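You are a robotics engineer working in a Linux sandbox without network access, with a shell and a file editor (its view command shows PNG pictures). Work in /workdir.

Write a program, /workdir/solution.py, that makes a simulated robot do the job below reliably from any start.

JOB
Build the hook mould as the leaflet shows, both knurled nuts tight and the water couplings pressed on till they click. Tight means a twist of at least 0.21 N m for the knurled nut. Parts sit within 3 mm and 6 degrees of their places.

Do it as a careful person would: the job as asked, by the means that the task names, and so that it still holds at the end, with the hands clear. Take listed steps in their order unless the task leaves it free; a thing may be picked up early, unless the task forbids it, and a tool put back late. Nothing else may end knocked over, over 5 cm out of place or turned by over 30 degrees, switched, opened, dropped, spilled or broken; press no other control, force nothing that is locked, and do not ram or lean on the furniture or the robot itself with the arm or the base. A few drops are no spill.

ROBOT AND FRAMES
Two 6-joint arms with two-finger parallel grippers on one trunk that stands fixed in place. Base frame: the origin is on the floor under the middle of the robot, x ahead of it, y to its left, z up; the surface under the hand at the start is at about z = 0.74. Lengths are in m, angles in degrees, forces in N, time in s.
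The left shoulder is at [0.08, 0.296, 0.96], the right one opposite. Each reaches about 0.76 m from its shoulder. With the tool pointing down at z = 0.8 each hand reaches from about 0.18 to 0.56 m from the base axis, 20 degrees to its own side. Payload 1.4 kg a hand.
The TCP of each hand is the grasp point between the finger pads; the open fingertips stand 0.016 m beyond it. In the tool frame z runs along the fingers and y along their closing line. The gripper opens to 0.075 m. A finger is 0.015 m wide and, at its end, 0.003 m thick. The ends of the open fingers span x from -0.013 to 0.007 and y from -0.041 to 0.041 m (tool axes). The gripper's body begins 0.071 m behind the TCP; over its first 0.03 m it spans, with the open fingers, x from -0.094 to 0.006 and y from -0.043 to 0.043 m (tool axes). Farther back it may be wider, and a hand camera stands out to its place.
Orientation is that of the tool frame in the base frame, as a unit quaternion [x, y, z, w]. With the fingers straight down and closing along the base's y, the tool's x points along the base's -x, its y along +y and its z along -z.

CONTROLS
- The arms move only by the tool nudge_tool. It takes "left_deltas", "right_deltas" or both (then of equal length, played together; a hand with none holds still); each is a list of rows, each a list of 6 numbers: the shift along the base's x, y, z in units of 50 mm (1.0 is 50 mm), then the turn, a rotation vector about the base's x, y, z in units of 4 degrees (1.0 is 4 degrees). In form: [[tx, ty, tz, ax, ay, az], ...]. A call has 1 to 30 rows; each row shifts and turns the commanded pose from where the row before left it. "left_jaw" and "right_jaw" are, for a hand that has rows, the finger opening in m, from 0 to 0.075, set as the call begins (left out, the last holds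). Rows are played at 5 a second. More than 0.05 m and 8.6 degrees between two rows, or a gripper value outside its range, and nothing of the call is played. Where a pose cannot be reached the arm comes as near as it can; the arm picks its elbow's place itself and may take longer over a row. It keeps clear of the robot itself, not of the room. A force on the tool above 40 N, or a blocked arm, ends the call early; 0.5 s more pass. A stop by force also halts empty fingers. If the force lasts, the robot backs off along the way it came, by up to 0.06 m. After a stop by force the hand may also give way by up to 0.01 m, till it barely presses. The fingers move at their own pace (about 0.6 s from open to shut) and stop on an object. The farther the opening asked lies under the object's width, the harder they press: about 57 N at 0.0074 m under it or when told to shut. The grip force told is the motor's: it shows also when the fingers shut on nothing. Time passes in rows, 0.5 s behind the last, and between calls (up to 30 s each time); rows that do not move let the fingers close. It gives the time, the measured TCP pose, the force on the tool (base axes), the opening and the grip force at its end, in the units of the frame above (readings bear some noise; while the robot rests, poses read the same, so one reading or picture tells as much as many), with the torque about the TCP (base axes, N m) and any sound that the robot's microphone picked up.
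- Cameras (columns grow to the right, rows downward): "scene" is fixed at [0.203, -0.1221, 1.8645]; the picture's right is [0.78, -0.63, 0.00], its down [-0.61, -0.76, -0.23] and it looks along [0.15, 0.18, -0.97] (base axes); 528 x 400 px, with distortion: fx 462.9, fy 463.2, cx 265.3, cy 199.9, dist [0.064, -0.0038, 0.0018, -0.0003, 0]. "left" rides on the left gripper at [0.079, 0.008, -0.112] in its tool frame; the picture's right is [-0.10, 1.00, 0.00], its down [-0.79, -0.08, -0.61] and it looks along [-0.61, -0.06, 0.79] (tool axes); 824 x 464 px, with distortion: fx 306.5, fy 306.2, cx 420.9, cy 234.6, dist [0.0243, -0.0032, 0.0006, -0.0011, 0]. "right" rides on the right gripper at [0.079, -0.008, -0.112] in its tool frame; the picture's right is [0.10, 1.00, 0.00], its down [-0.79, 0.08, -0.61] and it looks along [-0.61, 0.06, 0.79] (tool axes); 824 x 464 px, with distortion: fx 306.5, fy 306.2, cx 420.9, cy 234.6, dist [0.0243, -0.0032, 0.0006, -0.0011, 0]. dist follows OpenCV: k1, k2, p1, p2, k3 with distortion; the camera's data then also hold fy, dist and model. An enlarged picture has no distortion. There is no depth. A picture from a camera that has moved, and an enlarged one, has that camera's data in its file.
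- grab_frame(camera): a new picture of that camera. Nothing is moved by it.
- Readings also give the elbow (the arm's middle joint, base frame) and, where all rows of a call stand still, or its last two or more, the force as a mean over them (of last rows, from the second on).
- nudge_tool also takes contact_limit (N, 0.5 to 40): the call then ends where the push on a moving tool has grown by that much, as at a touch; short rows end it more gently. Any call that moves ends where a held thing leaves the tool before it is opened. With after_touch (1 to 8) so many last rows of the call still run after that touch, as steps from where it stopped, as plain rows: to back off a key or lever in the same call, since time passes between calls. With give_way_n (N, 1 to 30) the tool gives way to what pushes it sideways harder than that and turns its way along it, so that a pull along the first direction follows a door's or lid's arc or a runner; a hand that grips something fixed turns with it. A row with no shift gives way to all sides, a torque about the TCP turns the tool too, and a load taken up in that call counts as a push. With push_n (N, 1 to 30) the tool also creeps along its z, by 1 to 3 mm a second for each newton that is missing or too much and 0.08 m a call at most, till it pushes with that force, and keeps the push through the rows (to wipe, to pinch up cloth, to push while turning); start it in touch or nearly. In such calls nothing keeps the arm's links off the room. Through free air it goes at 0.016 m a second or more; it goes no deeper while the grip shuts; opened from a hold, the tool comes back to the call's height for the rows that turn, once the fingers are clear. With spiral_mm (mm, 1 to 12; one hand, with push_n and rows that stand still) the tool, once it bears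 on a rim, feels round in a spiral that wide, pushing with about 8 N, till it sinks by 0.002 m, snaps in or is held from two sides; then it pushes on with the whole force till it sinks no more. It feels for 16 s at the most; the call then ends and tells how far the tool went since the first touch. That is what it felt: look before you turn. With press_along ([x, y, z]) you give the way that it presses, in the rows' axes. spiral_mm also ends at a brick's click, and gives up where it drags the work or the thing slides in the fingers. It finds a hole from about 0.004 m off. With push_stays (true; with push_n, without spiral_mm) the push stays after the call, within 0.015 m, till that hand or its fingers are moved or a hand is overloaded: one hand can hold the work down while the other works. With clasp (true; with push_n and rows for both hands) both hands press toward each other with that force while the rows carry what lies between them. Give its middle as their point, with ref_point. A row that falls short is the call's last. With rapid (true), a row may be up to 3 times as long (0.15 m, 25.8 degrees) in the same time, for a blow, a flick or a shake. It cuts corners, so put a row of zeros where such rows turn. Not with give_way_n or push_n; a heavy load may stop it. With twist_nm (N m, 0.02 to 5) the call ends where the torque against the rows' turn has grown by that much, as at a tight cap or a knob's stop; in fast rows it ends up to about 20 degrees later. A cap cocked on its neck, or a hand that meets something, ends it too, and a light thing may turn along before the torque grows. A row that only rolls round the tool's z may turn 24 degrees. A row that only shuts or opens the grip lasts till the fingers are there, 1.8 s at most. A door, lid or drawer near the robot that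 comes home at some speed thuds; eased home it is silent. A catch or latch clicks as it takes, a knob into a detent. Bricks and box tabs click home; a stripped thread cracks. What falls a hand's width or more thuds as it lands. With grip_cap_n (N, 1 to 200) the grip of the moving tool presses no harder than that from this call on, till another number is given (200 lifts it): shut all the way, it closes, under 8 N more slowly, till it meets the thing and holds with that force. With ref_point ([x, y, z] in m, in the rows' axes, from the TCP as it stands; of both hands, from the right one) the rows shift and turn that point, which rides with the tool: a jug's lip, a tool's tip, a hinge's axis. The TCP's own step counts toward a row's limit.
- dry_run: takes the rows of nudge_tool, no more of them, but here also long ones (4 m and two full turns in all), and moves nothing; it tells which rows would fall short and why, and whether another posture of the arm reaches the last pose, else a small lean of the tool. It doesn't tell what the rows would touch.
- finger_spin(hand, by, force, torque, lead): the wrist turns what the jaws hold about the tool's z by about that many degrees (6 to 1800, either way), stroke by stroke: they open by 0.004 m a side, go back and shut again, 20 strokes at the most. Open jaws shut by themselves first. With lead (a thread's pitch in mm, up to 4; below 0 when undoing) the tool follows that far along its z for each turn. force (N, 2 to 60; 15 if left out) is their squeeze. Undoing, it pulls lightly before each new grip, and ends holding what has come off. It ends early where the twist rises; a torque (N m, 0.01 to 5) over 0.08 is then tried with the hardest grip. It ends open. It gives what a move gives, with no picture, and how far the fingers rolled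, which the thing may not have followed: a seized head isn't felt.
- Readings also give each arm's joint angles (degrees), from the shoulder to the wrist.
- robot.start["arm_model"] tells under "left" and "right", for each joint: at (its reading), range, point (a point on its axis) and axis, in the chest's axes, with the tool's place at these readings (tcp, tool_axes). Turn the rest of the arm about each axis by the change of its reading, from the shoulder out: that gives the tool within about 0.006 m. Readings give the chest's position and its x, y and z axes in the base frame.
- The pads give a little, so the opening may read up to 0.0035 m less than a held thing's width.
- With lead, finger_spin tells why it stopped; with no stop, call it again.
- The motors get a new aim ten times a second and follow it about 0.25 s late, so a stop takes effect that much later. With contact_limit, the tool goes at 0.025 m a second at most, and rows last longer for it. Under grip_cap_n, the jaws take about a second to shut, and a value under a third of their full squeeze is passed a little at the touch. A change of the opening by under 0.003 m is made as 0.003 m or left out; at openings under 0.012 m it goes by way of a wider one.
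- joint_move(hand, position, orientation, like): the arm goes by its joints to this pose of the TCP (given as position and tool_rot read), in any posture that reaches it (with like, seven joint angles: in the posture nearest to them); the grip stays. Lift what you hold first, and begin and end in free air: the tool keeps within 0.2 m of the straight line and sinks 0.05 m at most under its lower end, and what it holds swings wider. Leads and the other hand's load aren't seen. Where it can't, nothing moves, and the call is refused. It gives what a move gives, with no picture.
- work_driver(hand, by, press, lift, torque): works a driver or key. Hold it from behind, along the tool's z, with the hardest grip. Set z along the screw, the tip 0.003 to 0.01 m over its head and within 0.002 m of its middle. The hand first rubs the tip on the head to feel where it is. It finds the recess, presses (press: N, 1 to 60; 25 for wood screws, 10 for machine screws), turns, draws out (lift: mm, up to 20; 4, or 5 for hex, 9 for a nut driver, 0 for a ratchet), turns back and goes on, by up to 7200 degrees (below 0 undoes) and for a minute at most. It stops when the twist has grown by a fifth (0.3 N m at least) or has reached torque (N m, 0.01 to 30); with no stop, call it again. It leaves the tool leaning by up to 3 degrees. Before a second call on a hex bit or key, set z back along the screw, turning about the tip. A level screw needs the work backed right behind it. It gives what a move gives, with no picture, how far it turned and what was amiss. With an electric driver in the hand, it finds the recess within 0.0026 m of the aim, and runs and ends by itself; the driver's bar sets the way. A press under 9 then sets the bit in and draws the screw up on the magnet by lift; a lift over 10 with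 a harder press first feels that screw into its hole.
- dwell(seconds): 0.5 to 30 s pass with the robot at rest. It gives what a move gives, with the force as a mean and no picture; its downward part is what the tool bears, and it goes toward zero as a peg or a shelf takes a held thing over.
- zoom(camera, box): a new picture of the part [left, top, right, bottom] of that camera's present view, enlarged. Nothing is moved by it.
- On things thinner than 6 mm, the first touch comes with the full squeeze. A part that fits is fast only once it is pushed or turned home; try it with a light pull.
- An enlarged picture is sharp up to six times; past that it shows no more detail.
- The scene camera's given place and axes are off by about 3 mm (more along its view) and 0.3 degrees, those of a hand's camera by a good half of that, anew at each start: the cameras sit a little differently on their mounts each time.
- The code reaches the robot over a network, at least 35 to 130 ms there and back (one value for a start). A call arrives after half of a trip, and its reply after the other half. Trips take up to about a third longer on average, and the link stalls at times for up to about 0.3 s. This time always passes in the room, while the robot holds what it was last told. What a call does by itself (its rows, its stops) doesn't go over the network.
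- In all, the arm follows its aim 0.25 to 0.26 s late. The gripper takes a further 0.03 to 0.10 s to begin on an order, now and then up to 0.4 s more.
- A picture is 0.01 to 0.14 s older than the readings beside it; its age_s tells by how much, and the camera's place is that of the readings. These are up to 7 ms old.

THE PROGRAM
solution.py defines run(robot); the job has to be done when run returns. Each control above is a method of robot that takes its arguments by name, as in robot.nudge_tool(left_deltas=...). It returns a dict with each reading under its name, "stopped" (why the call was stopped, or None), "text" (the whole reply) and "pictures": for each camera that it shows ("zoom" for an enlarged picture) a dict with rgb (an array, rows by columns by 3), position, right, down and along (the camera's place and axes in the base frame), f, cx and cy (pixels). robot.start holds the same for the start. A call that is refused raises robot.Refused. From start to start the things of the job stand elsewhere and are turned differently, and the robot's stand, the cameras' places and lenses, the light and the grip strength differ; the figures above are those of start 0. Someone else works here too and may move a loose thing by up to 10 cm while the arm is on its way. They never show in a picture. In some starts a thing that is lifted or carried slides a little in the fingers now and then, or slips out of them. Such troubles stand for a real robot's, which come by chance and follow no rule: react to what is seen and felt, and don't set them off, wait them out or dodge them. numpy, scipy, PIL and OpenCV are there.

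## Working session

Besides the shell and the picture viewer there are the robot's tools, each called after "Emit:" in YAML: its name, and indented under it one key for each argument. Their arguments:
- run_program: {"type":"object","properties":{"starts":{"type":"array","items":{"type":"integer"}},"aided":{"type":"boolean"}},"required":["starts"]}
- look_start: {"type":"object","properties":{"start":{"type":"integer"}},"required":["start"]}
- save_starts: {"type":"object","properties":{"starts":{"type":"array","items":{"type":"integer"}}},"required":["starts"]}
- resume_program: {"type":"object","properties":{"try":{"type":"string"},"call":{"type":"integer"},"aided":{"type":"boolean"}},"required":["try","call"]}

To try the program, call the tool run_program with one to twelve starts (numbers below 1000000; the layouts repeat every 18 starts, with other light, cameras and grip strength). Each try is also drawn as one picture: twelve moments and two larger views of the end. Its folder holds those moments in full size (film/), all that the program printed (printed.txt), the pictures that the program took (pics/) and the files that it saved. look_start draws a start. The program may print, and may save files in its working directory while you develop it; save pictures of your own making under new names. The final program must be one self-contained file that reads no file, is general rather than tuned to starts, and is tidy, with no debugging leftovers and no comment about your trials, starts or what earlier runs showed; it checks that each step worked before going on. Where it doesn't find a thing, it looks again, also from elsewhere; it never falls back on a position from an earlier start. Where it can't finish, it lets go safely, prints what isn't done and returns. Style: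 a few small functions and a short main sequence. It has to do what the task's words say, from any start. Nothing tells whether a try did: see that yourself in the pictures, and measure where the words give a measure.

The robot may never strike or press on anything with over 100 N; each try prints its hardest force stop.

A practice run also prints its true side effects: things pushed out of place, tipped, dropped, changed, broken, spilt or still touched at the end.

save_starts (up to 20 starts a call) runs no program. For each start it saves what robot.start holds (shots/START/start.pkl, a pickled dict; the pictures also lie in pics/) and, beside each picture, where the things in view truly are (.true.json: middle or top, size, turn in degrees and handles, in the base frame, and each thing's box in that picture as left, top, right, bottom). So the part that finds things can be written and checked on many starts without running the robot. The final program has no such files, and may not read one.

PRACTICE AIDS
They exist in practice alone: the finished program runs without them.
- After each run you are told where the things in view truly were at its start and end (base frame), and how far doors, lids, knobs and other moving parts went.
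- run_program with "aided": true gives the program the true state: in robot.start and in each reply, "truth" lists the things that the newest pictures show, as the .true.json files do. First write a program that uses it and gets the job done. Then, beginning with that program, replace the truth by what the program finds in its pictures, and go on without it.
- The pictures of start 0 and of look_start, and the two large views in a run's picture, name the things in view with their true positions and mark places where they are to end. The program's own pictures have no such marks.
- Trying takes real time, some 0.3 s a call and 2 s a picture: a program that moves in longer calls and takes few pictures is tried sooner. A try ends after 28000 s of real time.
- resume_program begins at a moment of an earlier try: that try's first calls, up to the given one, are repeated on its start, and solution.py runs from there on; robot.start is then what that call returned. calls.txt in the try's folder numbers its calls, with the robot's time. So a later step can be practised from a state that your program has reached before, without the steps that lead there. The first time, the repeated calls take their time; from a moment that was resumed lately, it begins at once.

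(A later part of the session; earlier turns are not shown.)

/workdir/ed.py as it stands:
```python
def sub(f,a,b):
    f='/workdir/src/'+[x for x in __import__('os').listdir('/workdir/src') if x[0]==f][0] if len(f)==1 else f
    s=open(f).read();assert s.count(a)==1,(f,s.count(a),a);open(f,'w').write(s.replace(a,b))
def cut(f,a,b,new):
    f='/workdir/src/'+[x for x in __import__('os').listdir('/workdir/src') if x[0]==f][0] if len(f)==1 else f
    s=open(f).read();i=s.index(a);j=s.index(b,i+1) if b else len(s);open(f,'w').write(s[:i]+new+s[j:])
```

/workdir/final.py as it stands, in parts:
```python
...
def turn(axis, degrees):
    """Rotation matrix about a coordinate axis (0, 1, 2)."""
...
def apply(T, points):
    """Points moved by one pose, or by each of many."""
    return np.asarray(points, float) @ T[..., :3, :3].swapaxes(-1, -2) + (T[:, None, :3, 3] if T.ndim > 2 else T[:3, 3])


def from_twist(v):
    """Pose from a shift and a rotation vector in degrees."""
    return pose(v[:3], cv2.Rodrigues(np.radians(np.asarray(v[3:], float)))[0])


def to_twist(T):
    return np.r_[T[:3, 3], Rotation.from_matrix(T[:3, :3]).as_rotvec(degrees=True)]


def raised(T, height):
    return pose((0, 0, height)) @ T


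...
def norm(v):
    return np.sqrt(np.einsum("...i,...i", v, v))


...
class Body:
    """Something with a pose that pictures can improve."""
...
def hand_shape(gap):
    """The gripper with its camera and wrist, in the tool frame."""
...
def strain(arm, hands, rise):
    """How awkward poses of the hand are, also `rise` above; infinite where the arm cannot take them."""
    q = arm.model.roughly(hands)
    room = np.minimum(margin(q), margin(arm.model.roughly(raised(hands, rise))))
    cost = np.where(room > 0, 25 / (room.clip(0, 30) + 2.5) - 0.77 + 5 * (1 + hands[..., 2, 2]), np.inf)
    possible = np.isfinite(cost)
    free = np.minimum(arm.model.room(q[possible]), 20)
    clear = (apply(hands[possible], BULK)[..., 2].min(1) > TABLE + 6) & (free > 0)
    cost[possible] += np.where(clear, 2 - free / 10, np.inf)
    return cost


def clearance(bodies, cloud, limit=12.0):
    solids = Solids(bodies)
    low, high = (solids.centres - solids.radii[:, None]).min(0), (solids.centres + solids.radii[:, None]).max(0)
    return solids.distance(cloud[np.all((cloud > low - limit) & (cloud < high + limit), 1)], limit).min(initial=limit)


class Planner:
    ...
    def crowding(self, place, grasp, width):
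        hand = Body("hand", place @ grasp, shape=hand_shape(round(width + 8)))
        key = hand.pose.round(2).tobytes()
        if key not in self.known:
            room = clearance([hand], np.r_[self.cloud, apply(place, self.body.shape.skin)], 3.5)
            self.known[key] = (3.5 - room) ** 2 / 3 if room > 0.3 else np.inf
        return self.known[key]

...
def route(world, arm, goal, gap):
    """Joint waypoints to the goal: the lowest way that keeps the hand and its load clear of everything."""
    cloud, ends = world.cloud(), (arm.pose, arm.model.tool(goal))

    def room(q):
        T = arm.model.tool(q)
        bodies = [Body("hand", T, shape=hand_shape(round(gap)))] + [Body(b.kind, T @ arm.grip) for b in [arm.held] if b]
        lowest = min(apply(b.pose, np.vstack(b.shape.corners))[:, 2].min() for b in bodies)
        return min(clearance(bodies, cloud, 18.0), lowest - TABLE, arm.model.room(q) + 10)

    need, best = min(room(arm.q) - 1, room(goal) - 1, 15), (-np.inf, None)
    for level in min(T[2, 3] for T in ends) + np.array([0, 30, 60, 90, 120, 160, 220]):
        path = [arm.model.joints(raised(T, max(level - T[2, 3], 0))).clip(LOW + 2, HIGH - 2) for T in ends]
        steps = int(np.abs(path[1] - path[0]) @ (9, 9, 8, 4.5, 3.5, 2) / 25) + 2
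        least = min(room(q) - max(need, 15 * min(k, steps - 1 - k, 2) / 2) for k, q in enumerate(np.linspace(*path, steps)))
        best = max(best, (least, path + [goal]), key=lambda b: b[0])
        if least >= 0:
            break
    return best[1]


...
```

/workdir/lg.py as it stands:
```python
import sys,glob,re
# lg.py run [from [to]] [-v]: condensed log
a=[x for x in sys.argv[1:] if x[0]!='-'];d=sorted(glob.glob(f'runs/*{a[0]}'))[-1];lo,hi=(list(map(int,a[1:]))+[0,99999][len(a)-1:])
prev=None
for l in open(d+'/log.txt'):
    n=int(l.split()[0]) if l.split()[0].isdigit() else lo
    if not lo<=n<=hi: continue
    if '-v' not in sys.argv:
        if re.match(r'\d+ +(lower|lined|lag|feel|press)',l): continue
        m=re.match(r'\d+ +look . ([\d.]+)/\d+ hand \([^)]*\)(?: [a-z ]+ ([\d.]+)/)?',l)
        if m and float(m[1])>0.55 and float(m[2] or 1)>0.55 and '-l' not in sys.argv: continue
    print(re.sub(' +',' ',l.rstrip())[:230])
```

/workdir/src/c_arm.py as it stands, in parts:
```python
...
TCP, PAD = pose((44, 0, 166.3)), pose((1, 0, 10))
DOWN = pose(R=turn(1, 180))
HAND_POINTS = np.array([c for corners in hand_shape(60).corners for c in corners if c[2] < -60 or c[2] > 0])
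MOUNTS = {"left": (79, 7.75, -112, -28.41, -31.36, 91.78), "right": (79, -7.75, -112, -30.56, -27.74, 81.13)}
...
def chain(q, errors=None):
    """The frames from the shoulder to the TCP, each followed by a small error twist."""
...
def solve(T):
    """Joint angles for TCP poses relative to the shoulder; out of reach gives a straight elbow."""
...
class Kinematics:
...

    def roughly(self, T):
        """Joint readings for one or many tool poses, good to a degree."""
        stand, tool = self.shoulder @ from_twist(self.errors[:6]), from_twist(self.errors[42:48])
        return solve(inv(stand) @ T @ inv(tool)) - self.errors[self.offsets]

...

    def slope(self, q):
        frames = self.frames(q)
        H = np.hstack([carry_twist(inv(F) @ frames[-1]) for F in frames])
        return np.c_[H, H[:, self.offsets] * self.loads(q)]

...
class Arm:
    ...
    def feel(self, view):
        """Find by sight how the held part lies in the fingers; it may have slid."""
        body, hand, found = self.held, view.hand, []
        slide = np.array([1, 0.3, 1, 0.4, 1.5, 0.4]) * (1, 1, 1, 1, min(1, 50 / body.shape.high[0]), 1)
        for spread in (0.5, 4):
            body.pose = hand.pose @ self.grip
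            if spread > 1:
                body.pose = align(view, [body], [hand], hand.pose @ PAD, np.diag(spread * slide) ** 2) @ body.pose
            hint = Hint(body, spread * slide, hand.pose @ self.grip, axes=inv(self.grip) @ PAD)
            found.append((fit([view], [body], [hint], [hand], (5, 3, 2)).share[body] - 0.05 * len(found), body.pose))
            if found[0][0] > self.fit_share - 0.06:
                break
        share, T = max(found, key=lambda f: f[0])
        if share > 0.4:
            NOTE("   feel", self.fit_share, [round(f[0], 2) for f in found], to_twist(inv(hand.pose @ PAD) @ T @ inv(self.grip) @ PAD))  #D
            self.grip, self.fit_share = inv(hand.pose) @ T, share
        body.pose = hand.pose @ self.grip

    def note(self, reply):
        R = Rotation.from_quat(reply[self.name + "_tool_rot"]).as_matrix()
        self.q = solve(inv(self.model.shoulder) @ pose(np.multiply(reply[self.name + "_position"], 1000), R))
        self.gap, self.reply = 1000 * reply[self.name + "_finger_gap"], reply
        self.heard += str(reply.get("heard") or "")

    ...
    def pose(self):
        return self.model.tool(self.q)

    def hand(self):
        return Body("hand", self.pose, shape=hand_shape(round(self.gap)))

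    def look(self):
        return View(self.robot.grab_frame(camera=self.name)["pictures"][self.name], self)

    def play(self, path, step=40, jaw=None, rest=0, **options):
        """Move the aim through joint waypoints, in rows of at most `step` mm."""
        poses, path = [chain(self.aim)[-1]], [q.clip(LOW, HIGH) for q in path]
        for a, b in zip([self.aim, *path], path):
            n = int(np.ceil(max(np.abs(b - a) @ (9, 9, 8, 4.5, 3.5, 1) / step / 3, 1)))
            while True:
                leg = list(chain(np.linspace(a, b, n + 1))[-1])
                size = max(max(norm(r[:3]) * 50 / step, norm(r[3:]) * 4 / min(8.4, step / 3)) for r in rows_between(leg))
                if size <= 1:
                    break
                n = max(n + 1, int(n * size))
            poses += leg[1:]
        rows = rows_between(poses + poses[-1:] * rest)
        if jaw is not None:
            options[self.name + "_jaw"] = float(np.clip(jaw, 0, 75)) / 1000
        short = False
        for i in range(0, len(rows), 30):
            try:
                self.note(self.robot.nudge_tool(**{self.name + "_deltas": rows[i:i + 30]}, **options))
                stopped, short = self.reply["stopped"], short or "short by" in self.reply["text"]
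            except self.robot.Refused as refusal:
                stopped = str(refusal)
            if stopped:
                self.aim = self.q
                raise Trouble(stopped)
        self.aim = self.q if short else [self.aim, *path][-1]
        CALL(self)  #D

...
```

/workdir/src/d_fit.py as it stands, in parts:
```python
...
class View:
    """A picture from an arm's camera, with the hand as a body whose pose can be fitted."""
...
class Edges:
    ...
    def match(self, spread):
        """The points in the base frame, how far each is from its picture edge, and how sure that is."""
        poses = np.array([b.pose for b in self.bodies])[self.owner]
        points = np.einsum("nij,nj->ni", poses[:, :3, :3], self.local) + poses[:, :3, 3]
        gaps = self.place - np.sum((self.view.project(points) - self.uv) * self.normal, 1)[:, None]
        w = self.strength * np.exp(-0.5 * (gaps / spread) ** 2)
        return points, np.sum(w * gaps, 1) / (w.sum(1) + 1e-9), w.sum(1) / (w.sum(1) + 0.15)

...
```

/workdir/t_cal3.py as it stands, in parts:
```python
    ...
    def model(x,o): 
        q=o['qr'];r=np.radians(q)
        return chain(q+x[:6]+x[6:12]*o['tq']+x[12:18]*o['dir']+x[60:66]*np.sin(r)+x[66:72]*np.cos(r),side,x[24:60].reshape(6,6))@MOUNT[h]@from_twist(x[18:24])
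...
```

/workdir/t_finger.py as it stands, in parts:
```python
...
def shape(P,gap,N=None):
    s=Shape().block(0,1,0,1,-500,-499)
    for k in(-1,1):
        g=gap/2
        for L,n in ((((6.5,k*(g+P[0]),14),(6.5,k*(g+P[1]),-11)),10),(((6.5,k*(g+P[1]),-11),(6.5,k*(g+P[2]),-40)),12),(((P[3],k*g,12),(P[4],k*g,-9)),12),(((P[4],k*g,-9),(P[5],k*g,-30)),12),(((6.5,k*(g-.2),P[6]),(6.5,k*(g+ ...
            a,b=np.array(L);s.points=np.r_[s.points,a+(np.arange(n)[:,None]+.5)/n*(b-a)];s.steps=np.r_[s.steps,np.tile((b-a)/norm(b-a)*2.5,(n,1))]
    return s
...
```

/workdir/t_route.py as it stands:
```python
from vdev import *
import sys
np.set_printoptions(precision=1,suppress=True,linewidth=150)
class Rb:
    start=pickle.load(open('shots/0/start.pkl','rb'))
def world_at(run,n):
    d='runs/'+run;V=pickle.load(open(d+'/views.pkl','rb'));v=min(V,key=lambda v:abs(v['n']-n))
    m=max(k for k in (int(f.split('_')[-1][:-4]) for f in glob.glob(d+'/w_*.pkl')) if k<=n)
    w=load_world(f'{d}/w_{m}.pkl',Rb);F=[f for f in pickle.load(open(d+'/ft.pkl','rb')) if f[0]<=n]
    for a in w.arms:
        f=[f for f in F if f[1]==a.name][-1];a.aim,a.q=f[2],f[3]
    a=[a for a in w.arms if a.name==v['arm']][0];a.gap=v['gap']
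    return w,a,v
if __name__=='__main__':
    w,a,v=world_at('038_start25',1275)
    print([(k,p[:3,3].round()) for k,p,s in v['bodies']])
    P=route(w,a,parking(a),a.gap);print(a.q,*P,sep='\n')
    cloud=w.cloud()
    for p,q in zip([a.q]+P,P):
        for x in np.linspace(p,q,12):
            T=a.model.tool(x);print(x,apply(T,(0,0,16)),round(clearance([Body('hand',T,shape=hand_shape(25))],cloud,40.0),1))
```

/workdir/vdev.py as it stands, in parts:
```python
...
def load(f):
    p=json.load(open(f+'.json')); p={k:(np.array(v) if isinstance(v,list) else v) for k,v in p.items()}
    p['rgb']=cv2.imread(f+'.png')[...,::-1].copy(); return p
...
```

```bash
cd /workdir; cp -r src tmp/src_ctx6; cat > tmp/e1.py <<'E'
import sys;sys.path.insert(0,'/workdir')
from ed import *
cut('c','    def roughly(self, T):','    def slope(self, q):','''    def ends(self):
        """The errors at the shoulder and at the tool."""
        return self.shoulder @ from_twist(self.errors[:6]), from_twist(self.errors[42:48])

    def roughly(self, T):
        """Joint readings for one or many tool poses, good to a degree."""
        stand, tool = self.ends()
        return solve(inv(stand) @ T @ inv(tool)) - self.errors[self.offsets]

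    def joints(self, T):
        """Joint readings for a tool pose. Where that is out of reach, the tool leans about its fingertips."""
        (stand, tool), q = self.ends(), self.roughly(T).clip(LOW, HIGH)
        for _ in range(3):
            pivot = pose(apply(T, PAD[:3, 3]), turn(2, q[0]))
            rest = inv(self.tool(q)) @ stand @ chain(q + self.errors[self.offsets])[-1] @ tool
            options = self.roughly(pivot @ LEANS @ (inv(pivot) @ T @ rest))
            q = options[np.abs(options - options.clip(LOW, HIGH))[:, 1:4].max(1).argmin()].clip(LOW, HIGH)
        return q

    def room(self, q, points=HAND_POINTS):
        """How far points of the hand keep from the robot's own stand and shoulder."""
        points = apply(self.shoulder @ chain(q)[-1], points)
        stand = np.max((points * (1, 0, 1) + np.abs(points) * (0, 1, 0)) - (168, 455, 894), -1)
        return np.minimum(stand, norm(points[..., :2] - self.shoulder[:2, 3]) - 96).min(-1)

    def blind(self, q):
        """May the stand hide from the camera what lies before the fingers?"""
        return self.room(q, np.linspace((79, 0, -112), (20, 0, 10), 6)) < 15

''')
sub('c','DOWN = pose(R=turn(1, 180))\n','DOWN, LEANS = pose(R=turn(1, 180)), pose(R=turn(1, sorted(range(-45, 46), key=abs)))\n')
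cut('c','        slide = np.array([1, 0.3','        for spread in','''        length = np.abs(apply(self.grip, np.vstack(body.shape.corners))[:, 0]).max()
        slide = np.array([1, 0.3, 1, 0.4, 1.5 * min(1, 60 / length), 0.4 + (self.gap < 25) * (body.shape.high[0] > 50)])
''')
sub('c','self.grip, self.fit_share = inv(hand.pose) @ T, share','self.grip, self.fit_share = inv(hand.pose) @ T, max(share, self.fit_share - 0.02)')
cut('c','    def look(self):','    def play(','''    def look(self):
        """A picture, taken once the arm has stopped swinging."""
        for _ in range(5):
            before = self.q
            self.note(self.robot.grab_frame(camera=self.name))
            if np.abs(self.q - before) @ (9, 9, 5, 4, 3, 1) < 2:
                break
            self.play([], rest=1)
        return View(self.reply["pictures"][self.name], self)

''')
sub('g','''        hand = Body("hand", place @ grasp, shape=hand_shape(round(width + 8)))
        key = hand.pose.round(2).tobytes()
        if key not in self.known:
            room = clearance([hand], np.r_[self.cloud, apply(place, self.body.shape.skin)], 3.5)
            self.known[key] = (3.5 - room) ** 2 / 3 if room > 0.3 else np.inf
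''','''        wide, shut = (Body("hand", place @ grasp, shape=hand_shape(round(width + gap))) for gap in (8, 0))
        key = wide.pose.round(2).tobytes()
        if key not in self.known:
            room = min(clearance([wide, shut], self.cloud, 4.0), clearance([wide], apply(place, self.body.shape.skin), 3.5) + 0.5)
            self.known[key] = (4 - room) ** 2 / 2.5 if room > 0.8 else np.inf
''')
sub('g','np.where(clear, 2 - free / 10, np.inf)','np.where(clear, 2 - free / 10 + 3 * arm.model.blind(q[possible]), np.inf)')
cut('g','    need, best = min(room(arm.q)',None,'''    need, best = np.minimum([room(arm.q) - 1, room(goal) - 1], 15), (-np.inf, None)
    for level in min(T[2, 3] for T in ends) + np.array([0, 30, 60, 90, 120, 160, 220]):
        up, over = (arm.model.joints(raised(T, max(level - T[2, 3], 0))) for T in ends)
        across = enumerate(way := steps_between(up, over))
        least = min([room(q) - max(need.min(), 7.5 * min(k, len(way) - 1 - k, 2)) for k, q in across] +
                    [room(q) - n for leg, n in zip(((arm.q, up), (over, goal)), need) for q in steps_between(*leg)[1:-1]])
        best = max(best, (least, [up, up, over, over, goal]), key=lambda b: b[0])
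        if least >= 0:
            break
    return best[1]


def steps_between(a, b):
    return np.linspace(a, b, int(np.abs(b - a) @ (9, 9, 8, 4.5, 3.5, 2) / 25) + 2)
''')
E
python tmp/e1.py; python t_route.py | head -40; python - <<'E'
from t_route import *
w,a,v=world_at('038_start25',1275);T=a.pose
import time;t=time.time()
for h in range(0,240,20):
    q=a.model.joints(raised(T,h));print(h,q,to_twist(inv(raised(T,h)@PAD)@a.model.tool(q)@PAD).round(2).tolist())
print(time.time()-t)
E
```

```text
[('base', array([454., -13., 740.])), ('spacer', array([471.,  92., 756.])), ('spacer', array([ 437., -116.,  756.])), ('ejector plate', array([454., -13., 756.])), ('spring', array([446., -61., 766.])), ('spring', array([461.,  35., 766.])), ('pocket plate', array([454., -13., 786.])), ('insert', array([465.,  56., 796.])), ('insert', array([449., -41., 796.])), ('insert', array([443., -81., 796.])), ('insert', array([458.,  16., 796.])), ('runner bar', array([454., -12., 796.])), ('cover plate', array([454., -13., 812.])), ('nut', array([ 437., -117.,  824.])), ('nut', array([471.,  92., 825.])), ('bush', array([454., -13., 813.])), ('ring', array([454., -13., 824.])), ('coupling', array([463.,  44., 825.])), ('coupling', array([445., -70., 825.])), ('wooden block', array([357., -17., 740.]))]
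[ -39.3   57.1   39.5   78.2   -0.7 -105.1]
[ -39.3   57.1   39.5   78.2   -0.7 -105.1]
[ -39.3   57.1   39.5   78.2   -0.7 -105.1]
[ 30. -20.  75.  85.  -0.   0.]
[ 30. -20.  75.  85.  -0.   0.]
[ 30. -20.  75.  85.   0.   0.]
[ -39.3   57.1   39.5   78.2   -0.7 -105.1] [448.7 -72.1 876.2] 40.0
[ -39.3   57.1   39.5   78.2   -0.7 -105.1] [448.7 -72.1 876.2] 40.0
[ -39.3   57.1   39.5   78.2   -0.7 -105.1] [448.7 -72.1 876.2] 40.0
[ -39.3   57.1   39.5   78.2   -0.7 -105.1] [448.7 -72.1 876.2] 40.0
[ -39.3   57.1   39.5   78.2   -0.7 -105.1] [448.7 -72.1 876.2] 40.0
[ -39.3   57.1   39.5   78.2   -0.7 -105.1] [448.7 -72.1 876.2] 40.0
[ -39.3   57.1   39.5   78.2   -0.7 -105.1] [448.7 -72.1 876.2] 40.0
[ -39.3   57.1   39.5   78.2   -0.7 -105.1] [448.7 -72.1 876.2] 40.0
[ -39.3   57.1   39.5   78.2   -0.7 -105.1] [448.7 -72.1 876.2] 40.0
[ -39.3   57.1   39.5   78.2   -0.7 -105.1] [448.7 -72.1 876.2] 40.0
[ -39.3   57.1   39.5   78.2   -0.7 -105.1] [448.7 -72.1 876.2] 40.0
[ -39.3   57.1   39.5   78.2   -0.7 -105.1] [448.7 -72.1 876.2] 40.0
[ -39.3   57.1   39.5   78.2   -0.7 -105.1] [448.7 -72.1 876.2] 40.0
[ -39.3   57.1   39.5   78.2   -0.7 -105.1] [448.7 -72.1 876.2] 40.0
[ -39.3   57.1   39.5   78.2   -0.7 -105.1] [448.7 -72.1 876.2] 40.0
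[ -39.3   57.1   39.5   78.2   -0.7 -105.1] [448.7 -72.1 876.2] 40.0
[ -39.3   57.1   39.5   78.2   -0.7 -105.1] [448.7 -72.1 876.2] 40.0
[ -39.3   57.1   39.5   78.2   -0.7 -105.1] [448.7 -72.1 876.2] 40.0
[ -39.3   57.1   39.5   78.2   -0.7 -105.1] [448.7 -72.1 876.2] 40.0
[ -39.3   57.1   39.5   78.2   -0.7 -105.1] [448.7 -72.1 876.2] 40.0
[ -39.3   57.1   39.5   78.2   -0.7 -105.1] [448.7 -72.1 876.2] 40.0
[ -39.3   57.1   39.5   78.2   -0.7 -105.1] [448.7 -72.1 876.2] 40.0
[ -39.3   57.1   39.5   78.2   -0.7 -105.1] [448.7 -72.1 876.2] 40.0
[ -39.3   57.1   39.5   78.2   -0.7 -105.1] [448.7 -72.1 876.2] 40.0
[ -39.3   57.1   39.5   78.2   -0.7 -105.1] [448.7 -72.1 876.2] 40.0
[-33.   50.1  42.7  78.8  -0.7 -95.5] [474.  -23.9 919.9] 40.0
[-26.7  43.1  46.   79.4  -0.6 -86. ] [489.9  28.5 960.8] 40.0
[-20.4  36.1  49.2  80.   -0.5 -76.4] [496.2  83.1 998.6] 40.0
[-14.1  29.1  52.4  80.7  -0.5 -66.9] [ 492.9  137.7 1032.8] 40.0
[ -7.8  22.1  55.6  81.3  -0.4 -57.3] [ 480.5  190.5 1063.3] 40.0
[ -1.5  15.1  58.9  81.9  -0.3 -47.8] [ 459.8  239.8 1089.8] 40.0
[  4.8   8.   62.1  82.5  -0.3 -38.2] [ 432.1  284.1 1112.4] 40.0
[ 11.1   1.   65.3  83.1  -0.2 -28.7] [ 398.7  322.2 1131.1] 40.0
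0 [ -39.3   57.1   39.5   78.2   -0.7 -105.1] [-0.0, 0.0, 0.0, -0.0, -0.0, -0.0]
20 [ -39.3   59.5   30.4   84.9   -0.7 -105.1] [-0.0, 0.0, 0.0, -0.0, -0.0, -0.0]
40 [ -39.3   56.9   30.8   85.1   -0.8 -105.1] [-0.0, 0.0, 0.0, 1.93, 0.51, -0.03]
60 [ -39.3   55.    29.9   85.9   -0.9 -105.1] [-0.0, 0.0, 0.0, 3.87, 1.03, -0.06]
80 [ -39.3   53.8   27.7   87.3   -1.  -105.1] [-0.0, 0.0, 0.0, 5.8, 1.55, -0.09]
100 [ -39.4   49.6   31.3   84.9   -1.1 -105.2] [-0.0, 0.0, 0.0, 8.69, 2.32, -0.14]
120 [ -39.4   49.7   26.7   87.4   -1.2 -105.2] [0.0, 0.0, 0.0, 10.62, 2.84, -0.17]
140 [ -39.4   46.6   28.3   85.9   -1.4 -105.2] [0.0, 0.0, 0.0, 13.52, 3.63, -0.21]
160 [ -39.5   44.2   28.8   84.9   -1.5 -105.2] [0.0, 0.0, 0.0, 16.41, 4.42, -0.26]
180 [ -39.5   42.3   28.2   84.3   -1.6 -105.2] [0.0, 0.0, 0.0, 19.31, 5.21, -0.31]
200 [ -39.6   40.9   26.7   84.2   -1.8 -105.2] [0.0, 0.0, 0.0, 22.2, 6.01, -0.35]
220 [ -39.6   36.3   31.8   79.6   -1.9 -105.2] [0.0, 0.0, -0.0, 26.05, 7.07, -0.41]
0.030551671981811523
```

```bash
cd /workdir; python - <<'E'
import re,glob,numpy as np
for d in sorted(glob.glob('runs/038_*')):
    L=open(d+'/log.txt').read().split('\n');sh=[];gaps=[]
    for i,l in enumerate(L):
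        if re.match(r'\d+ +nut \d',l):
            m=next(re.match(r'\d+ +look . ([\d.]+)/(\d+)',x) for x in L[i::-1] if ' look ' in x);sh.append(float(m[1]))
        m=re.match(r'\d+ +stroke \d+ gap (\S+)',l)
        if m: gaps.append(float(m[1]))
    if sh: print(d,len(sh),np.percentile(sh,[0,10,50]),np.percentile(gaps,[0,10,50,90,100]))
E
python lg.py 038_start20 1380 4000 | grep "PRINT\|PLAN\|!" | cut -c1-170 | head -40; python lg.py 038_start19 100 400 -l | grep "PRINT\|PLAN\|spring 0" | cut -c1-170 | head -30
```

```text
runs/038_start20 128 [0.17 0.22 0.27] [ 0.   0.   0.   0.  28.8]
runs/038_start21 27 [0.64  0.676 0.72 ] [28.1 28.1 28.6 28.7 28.7]
runs/038_start23 28 [0.66  0.677 0.72 ] [27.7 28.1 28.5 28.9 28.9]
runs/038_start25 27 [0.5  0.51 0.73] [27.7 27.7 28.9 28.9 28.9]
1413 PRINT a nut does not get tight
1654 PRINT a nut does not get tight
1891 PRINT a nut does not get tight
2126 PRINT a nut does not get tight
2360 PRINT a nut does not get tight
2363 PLAN right bush (323.7 144.8) cost 0.90 w 22 tilt 10 to (478.6 -91.9) tilt 10
2467 PRINT the bush does not go in
2478 PLAN right bush (322.6 146.4) cost 0.93 w 22 tilt 0 to (478.6 -91.9) tilt 0
2574 PRINT the bush does not go in
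2586 PLAN right bush (323.2 146.4) cost 1.11 w 22 tilt 10 to (478.6 -91.9) tilt 10
2701 PRINT the bush does not go in
2714 PLAN right bush (324.1 148.0) cost 1.32 w 22 tilt 20 to (478.6 -91.9) tilt 20
2813 PRINT the bush does not go in
2826 PLAN right bush (327.6 149.7) cost 1.32 w 22 tilt 20 to (478.6 -91.9) tilt 20
2913 PRINT the bush does not go in
2925 PLAN right bush (333.8 154.0) cost 1.32 w 22 tilt 20 to (478.6 -91.9) tilt 20
3073 PLAN right ring (560.8 -495.1) cost 2.94 w 46 tilt 30 to (478.7 -91.9) tilt 30
3107 PLAN left coupling (696.6 233.5) cost 6.98 w 18.00 tilt 50 to (335.1 52.3) stage 90>0 tilt 40
3129 PLAN right coupling (335.5 51.1) cost 0.22 w 18 tilt 0 to (472.7 -149.6) tilt 0
3167 ! nudge_tool None heard: snap
3174 PLAN left coupling (542.9 428.5) cost 7.62 w 18.00 tilt 50 to (294.7 103.1) stage 90>0 tilt 40
3195 PLAN right coupling (293.4 102.8) cost 0.84 w 18 tilt 10 to (484.3 -33.9) tilt 10
3221 ! nudge_tool stopped in row 5 (right hand): the arm was blocked; the commanded pose is now the measured one
3221 PRINT stopped in row 5 (right hand): the arm was blocked; the commanded pose is now the measured one
3235 PLAN right coupling (293.4 105.2) cost 1.08 w 18 tilt 0 to (484.3 -33.9) tilt 0
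3265 ! nudge_tool stopped in row 12 (right hand): the arm was blocked; the commanded pose is now the measured one
3265 PRINT stopped in row 12 (right hand): the arm was blocked; the commanded pose is now the measured one
3280 PLAN right coupling (292.5 103.1) cost 1.10 w 18 tilt 0 to (484.3 -33.9) tilt 0
3285 PRINT the coupling is no longer there
3288 PLAN right coupling (277.1 94.7) cost 1.10 w 18 tilt 0 to (484.3 -33.9) tilt 0
3319 ! nudge_tool stopped in row 6 (right hand): the arm was blocked; the commanded pose is now the measured one
3319 PRINT stopped in row 6 (right hand): the arm was blocked; the commanded pose is now the measured one
3335 PLAN right coupling (275.4 94.6) cost 1.03 w 18 tilt 0 to (484.3 -33.9) tilt 0
3379 ! nudge_tool stopped in row 9 (right hand): the arm was blocked; the commanded pose is now the measured one
3379 PRINT stopped in row 9 (right hand): the arm was blocked; the commanded pose is now the measured one
3394 PLAN right coupling (276.2 94.6) cost 1.15 w 18 tilt 0 to (484.5 -34.4) tilt 0
3396 PRINT the coupling is not where it was
3399 PLAN right coupling (269.9 83.2) cost 1.32 w 18 tilt 20 to (484.5 -34.4) tilt 20
3424 ! nudge_tool stopped in row 5 (right hand): the arm was blocked; the commanded pose is now the measured one
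3424 PRINT stopped in row 5 (right hand): the arm was blocked; the commanded pose is now the measured one
106 PLAN left ejector plate (521.8 18.3) cost 5.50 w 53 tilt 30 to (409.8 -1.0) tilt 30
220 PLAN left spring (402.5 300.0) cost 1.73 w 15.60 tilt 10 to (402.5 -49.4) tilt 10
223 look l 0.68/267 hand (0.1 -2.1 -1.7 0.5 -0.1 -0.0) spring 0.79/39 true(-1.4 -0.9 0.6 0.0 0.0) spring:0.33
228 look l 0.67/221 hand (1.1 0.2 0.2 -0.0 0.0 0.1) spring 0.75/48 true(-1.4 -1.7 0.6 0.0 0.0) spring:0.44
232 look l 0.59/196 hand (-0.0 -0.1 -0.2 -0.0 0.0 -0.0) spring 0.71/54 true(-1.6 -1.8 0.6 0.0 0.0) spring:0.35
236 look l 0.20/1105 hand (-1.4 -0.2 -0.2 0.2 0.1 -0.1) spring 0.65/53 true(-13.3 18.9 -20.2 0.0 -2.7) base:0.42 spacer:0.16 spacer:0.09 ejector plate:0.20 insert:0.06 wo
244 look l 0.78/1041 hand (-1.2 -4.9 3.6 0.1 0.7 -0.0) spring 0.68/53 true(0.4 -0.9 0.5 0.0 -0.8)
252 look l 0.78/1050 hand (1.5 -3.9 1.2 0.6 0.2 0.1) spring 0.70/53 true(-0.1 -0.9 0.6 0.0 -0.5)
260 look l 0.76/1045 hand (1.3 -1.2 -1.2 0.2 0.4 0.0) spring 0.71/53 true(0.3 -0.5 1.2 0.0 -0.4)
265 PRINT stopped in row 1 (left hand): the arm was blocked (hand on something outside); the commanded pose is now the measured one
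270 look l 0.76/1297 hand (-4.8 -6.9 -2.7 1.3 -0.9 0.1) spring 0.57/53 true(0.3 -1.1 -0.5 0.0 1.5)
280 look l 0.66/230 hand (-0.8 -0.4 -0.1 0.1 -0.1 -0.1) spring 0.82/41 true(-1.4 -1.3 0.6 0.0 0.0) spring:0.30
280 PLAN left spring (290.6 401.1) cost 1.93 w 15.60 tilt 10 to (402.5 -49.4) tilt 10
282 look l 0.64/310 hand (0.5 -0.8 -0.1 0.1 0.0 0.3) spring 0.29/39 true(108.8 -100.8 0.6 0.0 0.0) spring:0.29
282 PRINT the spring is not where it was
285 PLAN left spring (399.7 302.8) cost 1.89 w 15.60 tilt 10 to (402.5 -49.4) tilt 10
287 look l 0.73/643 hand (1.0 -0.2 0.3 -0.1 0.1 -0.0) spring 0.73/38 true(-1.9 -1.8 0.6 0.0 0.0) base:0.06
289 look l 0.74/632 hand (-0.8 -0.0 0.1 -0.1 -0.0 0.0) spring 0.68/48 true(-2.3 -2.3 0.6 0.0 0.0)
298 look l 0.72/537 hand (-0.4 0.3 -0.1 -0.1 -0.0 0.1) spring 0.61/52 true(-2.2 -2.3 0.6 0.0 0.0)
301 look l 0.79/1049 hand (-5.1 -10.9 9.1 1.5 0.0 0.1) spring 0.65/52 true(0.9 0.4 1.7 0.0 0.1)
307 look l 0.76/1052 hand (3.0 5.6 -5.9 -1.4 0.4 -0.3) spring 0.66/52 true(0.7 -0.4 0.8 0.0 -0.8)
315 look l 0.76/1037 hand (-0.4 0.6 0.1 -0.1 -0.1 -0.0) spring 0.68/52 true(0.2 -0.6 0.1 0.0 0.6)
317 look l 0.77/1036 hand (0.2 0.4 0.1 -0.1 0.1 -0.0) spring 0.69/52 true(0.3 -0.6 0.1 0.0 0.6)
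367 look l 0.77/1051 hand (2.2 -1.6 0.1 0.2 0.1 -0.2) spring 0.63/52 true(0.4 -0.8 -0.1 0.0 0.2)
375 look l 0.75/1040 hand (-2.0 1.2 -0.2 -0.1 -0.1 0.1) spring 0.68/53 true(0.2 -1.2 -0.6 0.0 0.9) cover plate:0.32
383 look l 0.76/1041 hand (-0.3 0.3 0.2 -0.1 -0.1 -0.0) spring 0.67/53 true(-0.2 -0.8 0.1 0.0 0.8)
```

```bash
cd /workdir; python - <<'E'
import pickle,numpy as np
np.set_printoptions(precision=1,suppress=True,linewidth=150)
for d,a,b in (('20',3205,3222),('19',233,266),('19',299,318)):
  t={int(l.split()[0]):float(l.split()[1]) for l in open(f'runs/038_start{d}/calls.txt')}
  for f in pickle.load(open(f'runs/038_start{d}/ft.pkl','rb')):
    if a<=f[0]<=b: print(f[0],round(t[f[0]]-t[f[0]-1],1),f[3],f[2]-f[3],f[4])
  print()
E
```

```text
3205 0.8 [ 51.3  54.2  72.6  52.  -11.8  79.7] [-0.2 -0.1 -0.4 -0.  -0.4 -0.3] [2.7, 2.1, -0.9]
3206 2.9 [ 23.3  53.4  52.6  68.9 -11.8 100.8] [ 0.1  0.4  0.1 -0.6 -0.4 -0. ] [2.3, 0.3, 0.7]
3208 1.6 [ 23.6  53.9  55.   66.4 -11.7 101.1] [ 0.1  0.7 -0.7 -0.1 -0.1  0. ] [-3.2, -1.5, -1.3]
3210 1.5 [ 23.6  54.5  55.   65.8 -11.6 101.3] [ 0.2  0.6 -0.5 -0.3  0.1 -0. ] [2.6, 1.9, 0.4]
3211 0.8 [ 23.8  54.5  55.4  65.5 -11.3 101.2] [ 0.1  0.5 -0.6 -0.3 -0.  -0.1] [-1.3, -1.0, -0.2]
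3212 0.8 [ 23.7  54.9  54.8  65.8 -11.3 101.1] [ 0.1  0.1 -0.  -0.7 -0.1 -0. ] [-5.5, -2.9, -0.3]
3214 1.5 [ 23.7  54.9  56.   64.4 -11.4 101.2] [ 0.  -0.1 -0.2 -0.2 -0.  -0. ] [1.6, 0.8, -0.3]
3215 0.8 [ 23.7  54.9  56.4  64.4 -11.2 101.3] [-0.  -0.2 -0.3 -0.3 -0.1 -0.1] [-1.6, -1.5, 0.4]
3216 1.0 [ 23.5  54.8  56.4  64.1 -11.2 101.3] [ 0.1 -0.1 -0.  -0.8 -0.2 -0.2] [-5.7, -2.1, -0.6]
3217 0.7 [ 23.8  54.9  57.7  62.3 -11.3 101.3] [ 0.   0.3  0.  -0.8 -0.2 -0.3] [1.1, -0.4, 2.9]
3218 4.2 [ 23.7  55.   57.6  62.4 -10.3 101.5] [-0.2  2.8  0.8 -1.   4.6  0.1] [-3.5, -0.8, 6.4]
3219 4.2 [ 23.9  55.7  56.7  63.3  -9.6 101.6] [-0.5  4.8  3.5 -0.7  8.5 -0.1] [-4.1, -0.6, 14.6]
3220 4.3 [ 24.1  55.4  57.9  62.4  -8.7 101.6] [-0.7  8.   4.1  1.3 12.3 -0.2] [1.6, 1.0, 23.3]
3222 1.2 [ 24.5  54.7  54.7  67.1  -8.2 101.5] [ 0.  -1.5 -0.2 -0.8 -1.6  0.3] [-3.1, -1.6, -1.1]

233 1.0 [  9.9  38.3 104.2  44.9  11.7 -79. ] [ 0.1 -0.1 -0.6  0.4 -0.   0.3] [-1.0, 0.9, -0.6]
235 2.0 [-49.9  62.   44.1  73.1  -8.6 108. ] [-0.2  2.9 -1.   1.5 -0.3  0.4] [-0.5, 1.0, 0.5]
237 1.7 [-50.3  66.3  44.2  74.   -9.1 108.1] [ 0.1  2.1 -0.9  0.4  0.   0.5] [-1.5, 2.2, 4.2]
238 0.8 [-50.1  66.3  44.1  73.8  -9.  108.3] [ 0.   1.5 -0.6 -0.2  0.3  0.4] [1.4, -3.3, 2.4]
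239 0.8 [-50.   66.4  43.9  73.9  -9.  108.1] [-0.1  0.6 -0.2 -0.9  0.5  0.5] [2.0, -2.8, 2.4]
240 0.8 [-50.   66.3  44.   73.7  -8.8 108.1] [-0.2 -0.   0.2 -1.5  0.6  0.6] [2.9, -4.2, 1.7]
241 0.8 [-50.3  65.7  45.2  72.8  -8.7 108.2] [ 0.  -0.1 -0.7 -1.2  0.6  0.6] [0.0, -0.7, 0.8]
242 0.8 [-50.   65.7  44.7  73.2  -8.4 108.1] [-0.1 -0.3 -0.9 -1.4  0.3  0.7] [3.4, -4.1, -0.9]
243 0.7 [-50.2  66.   44.   73.8  -8.5 108.2] [ 0.  -0.8 -0.4 -2.2  0.1  0.7] [-2.7, 1.8, -0.3]
245 1.4 [-50.   67.2  40.8  76.1  -8.3 108.2] [ 0.1  0.2 -1.2 -3.4  0.4  0.9] [-3.6, 4.3, 0.4]
246 0.8 [-49.8  68.1  39.   77.1  -7.9 108.3] [-0.1  0.2 -0.3 -5.6  0.3  1. ] [-7.1, 7.8, 1.3]
247 0.8 [-50.1  67.3  41.8  74.9  -8.4 108.2] [-0.   1.  -2.1 -5.7  0.7  1.1] [0.6, -0.5, 2.7]
248 0.8 [-50.   68.6  39.5  76.4  -8.3 108.1] [ 0.   0.6 -1.7 -7.3  0.9  1.3] [-8.4, 9.7, 0.9]
249 0.8 [-49.8  68.4  39.6  76.4  -8.  108.3] [-0.2  0.3 -1.3 -8.8  0.9  1.3] [-3.6, 3.6, 3.3]
250 0.7 [-50.   68.1  40.3  75.9  -8.2 108.2] [-0.1  0.3 -1.6 -9.8  1.   1.5] [-3.1, 2.5, 3.1]
251 1.0 [-50.   68.   40.4  75.5  -8.2 108.2] [ -0.1   0.4  -1.9 -10.2   1.2   1.6] [-1.0, 1.5, 3.9]
253 1.2 [-50.   69.5  37.7  77.3  -7.7 108.1] [ -0.3  -0.2  -1.3 -12.2   1.4   1.7] [-11.2, 12.5, 1.4]
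254 0.8 [-49.9  69.4  37.8  77.2  -7.5 107.9] [ -0.5  -0.8  -0.8 -14.    1.3   1.9] [-8.7, 11.5, 1.8]
255 0.7 [-50.   68.5  39.5  75.9  -7.6 107.8] [ -0.6  -0.5  -2.  -14.5   1.3   2.2] [-11.1, 14.1, 1.3]
256 0.8 [-49.9  69.   38.4  76.7  -7.4 107.9] [ -0.8  -0.8  -1.9 -15.7   1.2   2.3] [-8.3, 11.5, 1.7]
257 0.8 [-50.   68.5  39.5  75.8  -7.5 107.9] [ -0.9  -0.4  -3.1 -15.9   1.2   2.5] [-7.3, 11.0, 1.1]
258 0.7 [-50.   69.5  37.4  77.2  -7.7 107.7] [ -1.   -1.2  -2.  -17.6   1.3   2.9] [-8.0, 12.6, 0.1]
259 1.0 [-50.   68.5  39.4  75.8  -7.7 108.1] [ -1.1  -0.9  -3.1 -18.    1.5   2.9] [-14.4, 16.9, 5.8]
261 0.9 [-50.   68.7  38.8  76.1  -7.5 108.2] [ -1.3  -0.2  -4.4 -18.4   1.9   2.8] [-5.6, 10.8, 0.5]
262 0.7 [-50.   69.9  36.3  77.6  -7.5 107.9] [ -1.4  -0.8  -3.2 -20.3   2.4   3.1] [-11.0, 17.3, -0.3]
263 0.8 [-50.   68.9  38.4  76.2  -7.4 107.9] [ -1.5  -0.4  -4.1 -20.9   2.8   3.4] [-12.6, 19.7, 0.4]
264 0.8 [-50.   69.5  37.   77.2  -7.3 108. ] [ -1.6  -0.7  -3.4 -22.2   3.    3.4] [-10.8, 18.7, 1.5]
266 1.0 [-50.1  70.3  31.4  82.5  -8.  108.1] [-0.  -2.4  2.9  1.6 -0.6  0. ] [2.1, -2.1, -0.6]

299 1.0 [-13.2  39.8 101.1  47.8  -8.9  77.4] [-0.1  0.2 -0.5 -0.2 -0.3  0. ] [-0.8, 0.8, -0.9]
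300 4.0 [-50.1  64.9  42.3  75.   -8.7 107.8] [-0.   0.9 -0.2 -0.3 -0.3  0.2] [-4.0, 4.3, -0.4]
302 1.6 [-49.9  70.3  33.7  78.9  -8.1 108.4] [ 0.2 -1.   2.5 -2.3 -0.1  0.4] [-4.6, 5.3, -0.7]
303 1.0 [-49.7  68.4  37.9  76.2  -8.  108.7] [ 0.2 -1.   0.9 -1.6  0.1  0.1] [1.0, -1.8, -1.0]
304 0.8 [-49.7  68.4  35.3  77.3  -7.5 108.5] [ 0.1 -0.9  2.  -2.  -0.2  0.1] [-1.3, 2.2, -0.3]
305 0.7 [-49.6  68.4  35.4  77.3  -7.6 108.3] [ 0.1 -0.9  2.7 -2.3 -0.4  0.3] [-1.2, 1.0, -0.7]
306 0.8 [-49.7  68.2  36.8  76.5  -7.7 108.4] [ 0.1 -0.7  2.1 -1.8 -0.5  0.3] [-0.6, 1.3, -0.5]
308 1.3 [-49.7  67.6  39.9  74.9  -7.8 108.6] [ 0.1  0.6  0.6 -0.7 -0.3  0.3] [1.7, -2.1, -0.7]
309 0.8 [-49.7  69.   38.1  75.9  -7.5 108.5] [ 0.1  0.5  0.9 -0.7 -0.3  0.4] [-0.9, 0.9, 1.2]
310 0.8 [-49.6  69.8  37.5  76.5  -7.5 108.7] [-0.  -0.4  1.7 -1.3 -0.2  0.3] [-4.0, 4.0, -0.6]
311 0.8 [-49.9  69.1  38.4  75.5  -7.5 108.7] [ 0.2 -0.4  1.6 -0.7 -0.2  0.3] [3.6, -5.9, -0.3]
312 0.8 [-49.6  68.4  40.   74.5  -7.4 108.7] [ 0.1  0.2 -0.1  0.7 -0.3  0.2] [0.9, -1.3, -0.7]
313 0.9 [-49.9  69.6  36.5  77.2  -7.5 108.6] [ 0.4 -0.5  1.8 -0.6 -0.3  0.1] [4.3, -5.1, -0.1]
314 0.7 [-49.6  68.7  39.1  75.2  -7.5 108.7] [ 0.3 -0.2  1.1  0.1 -0.3  0. ] [0.8, -2.7, -0.2]
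316 0.9 [-49.5  68.9  38.5  75.8  -7.1 108.7] [ 0.2 -0.3  1.1  0.3 -0.6 -0. ] [-1.1, -1.8, -0.7]
318 0.9 [-49.5  69.7  36.4  77.5  -7.3 108.7] [ 0.1 -0.9  2.8 -0.8 -0.6  0. ] [-0.6, -0.2, 0.7]
```

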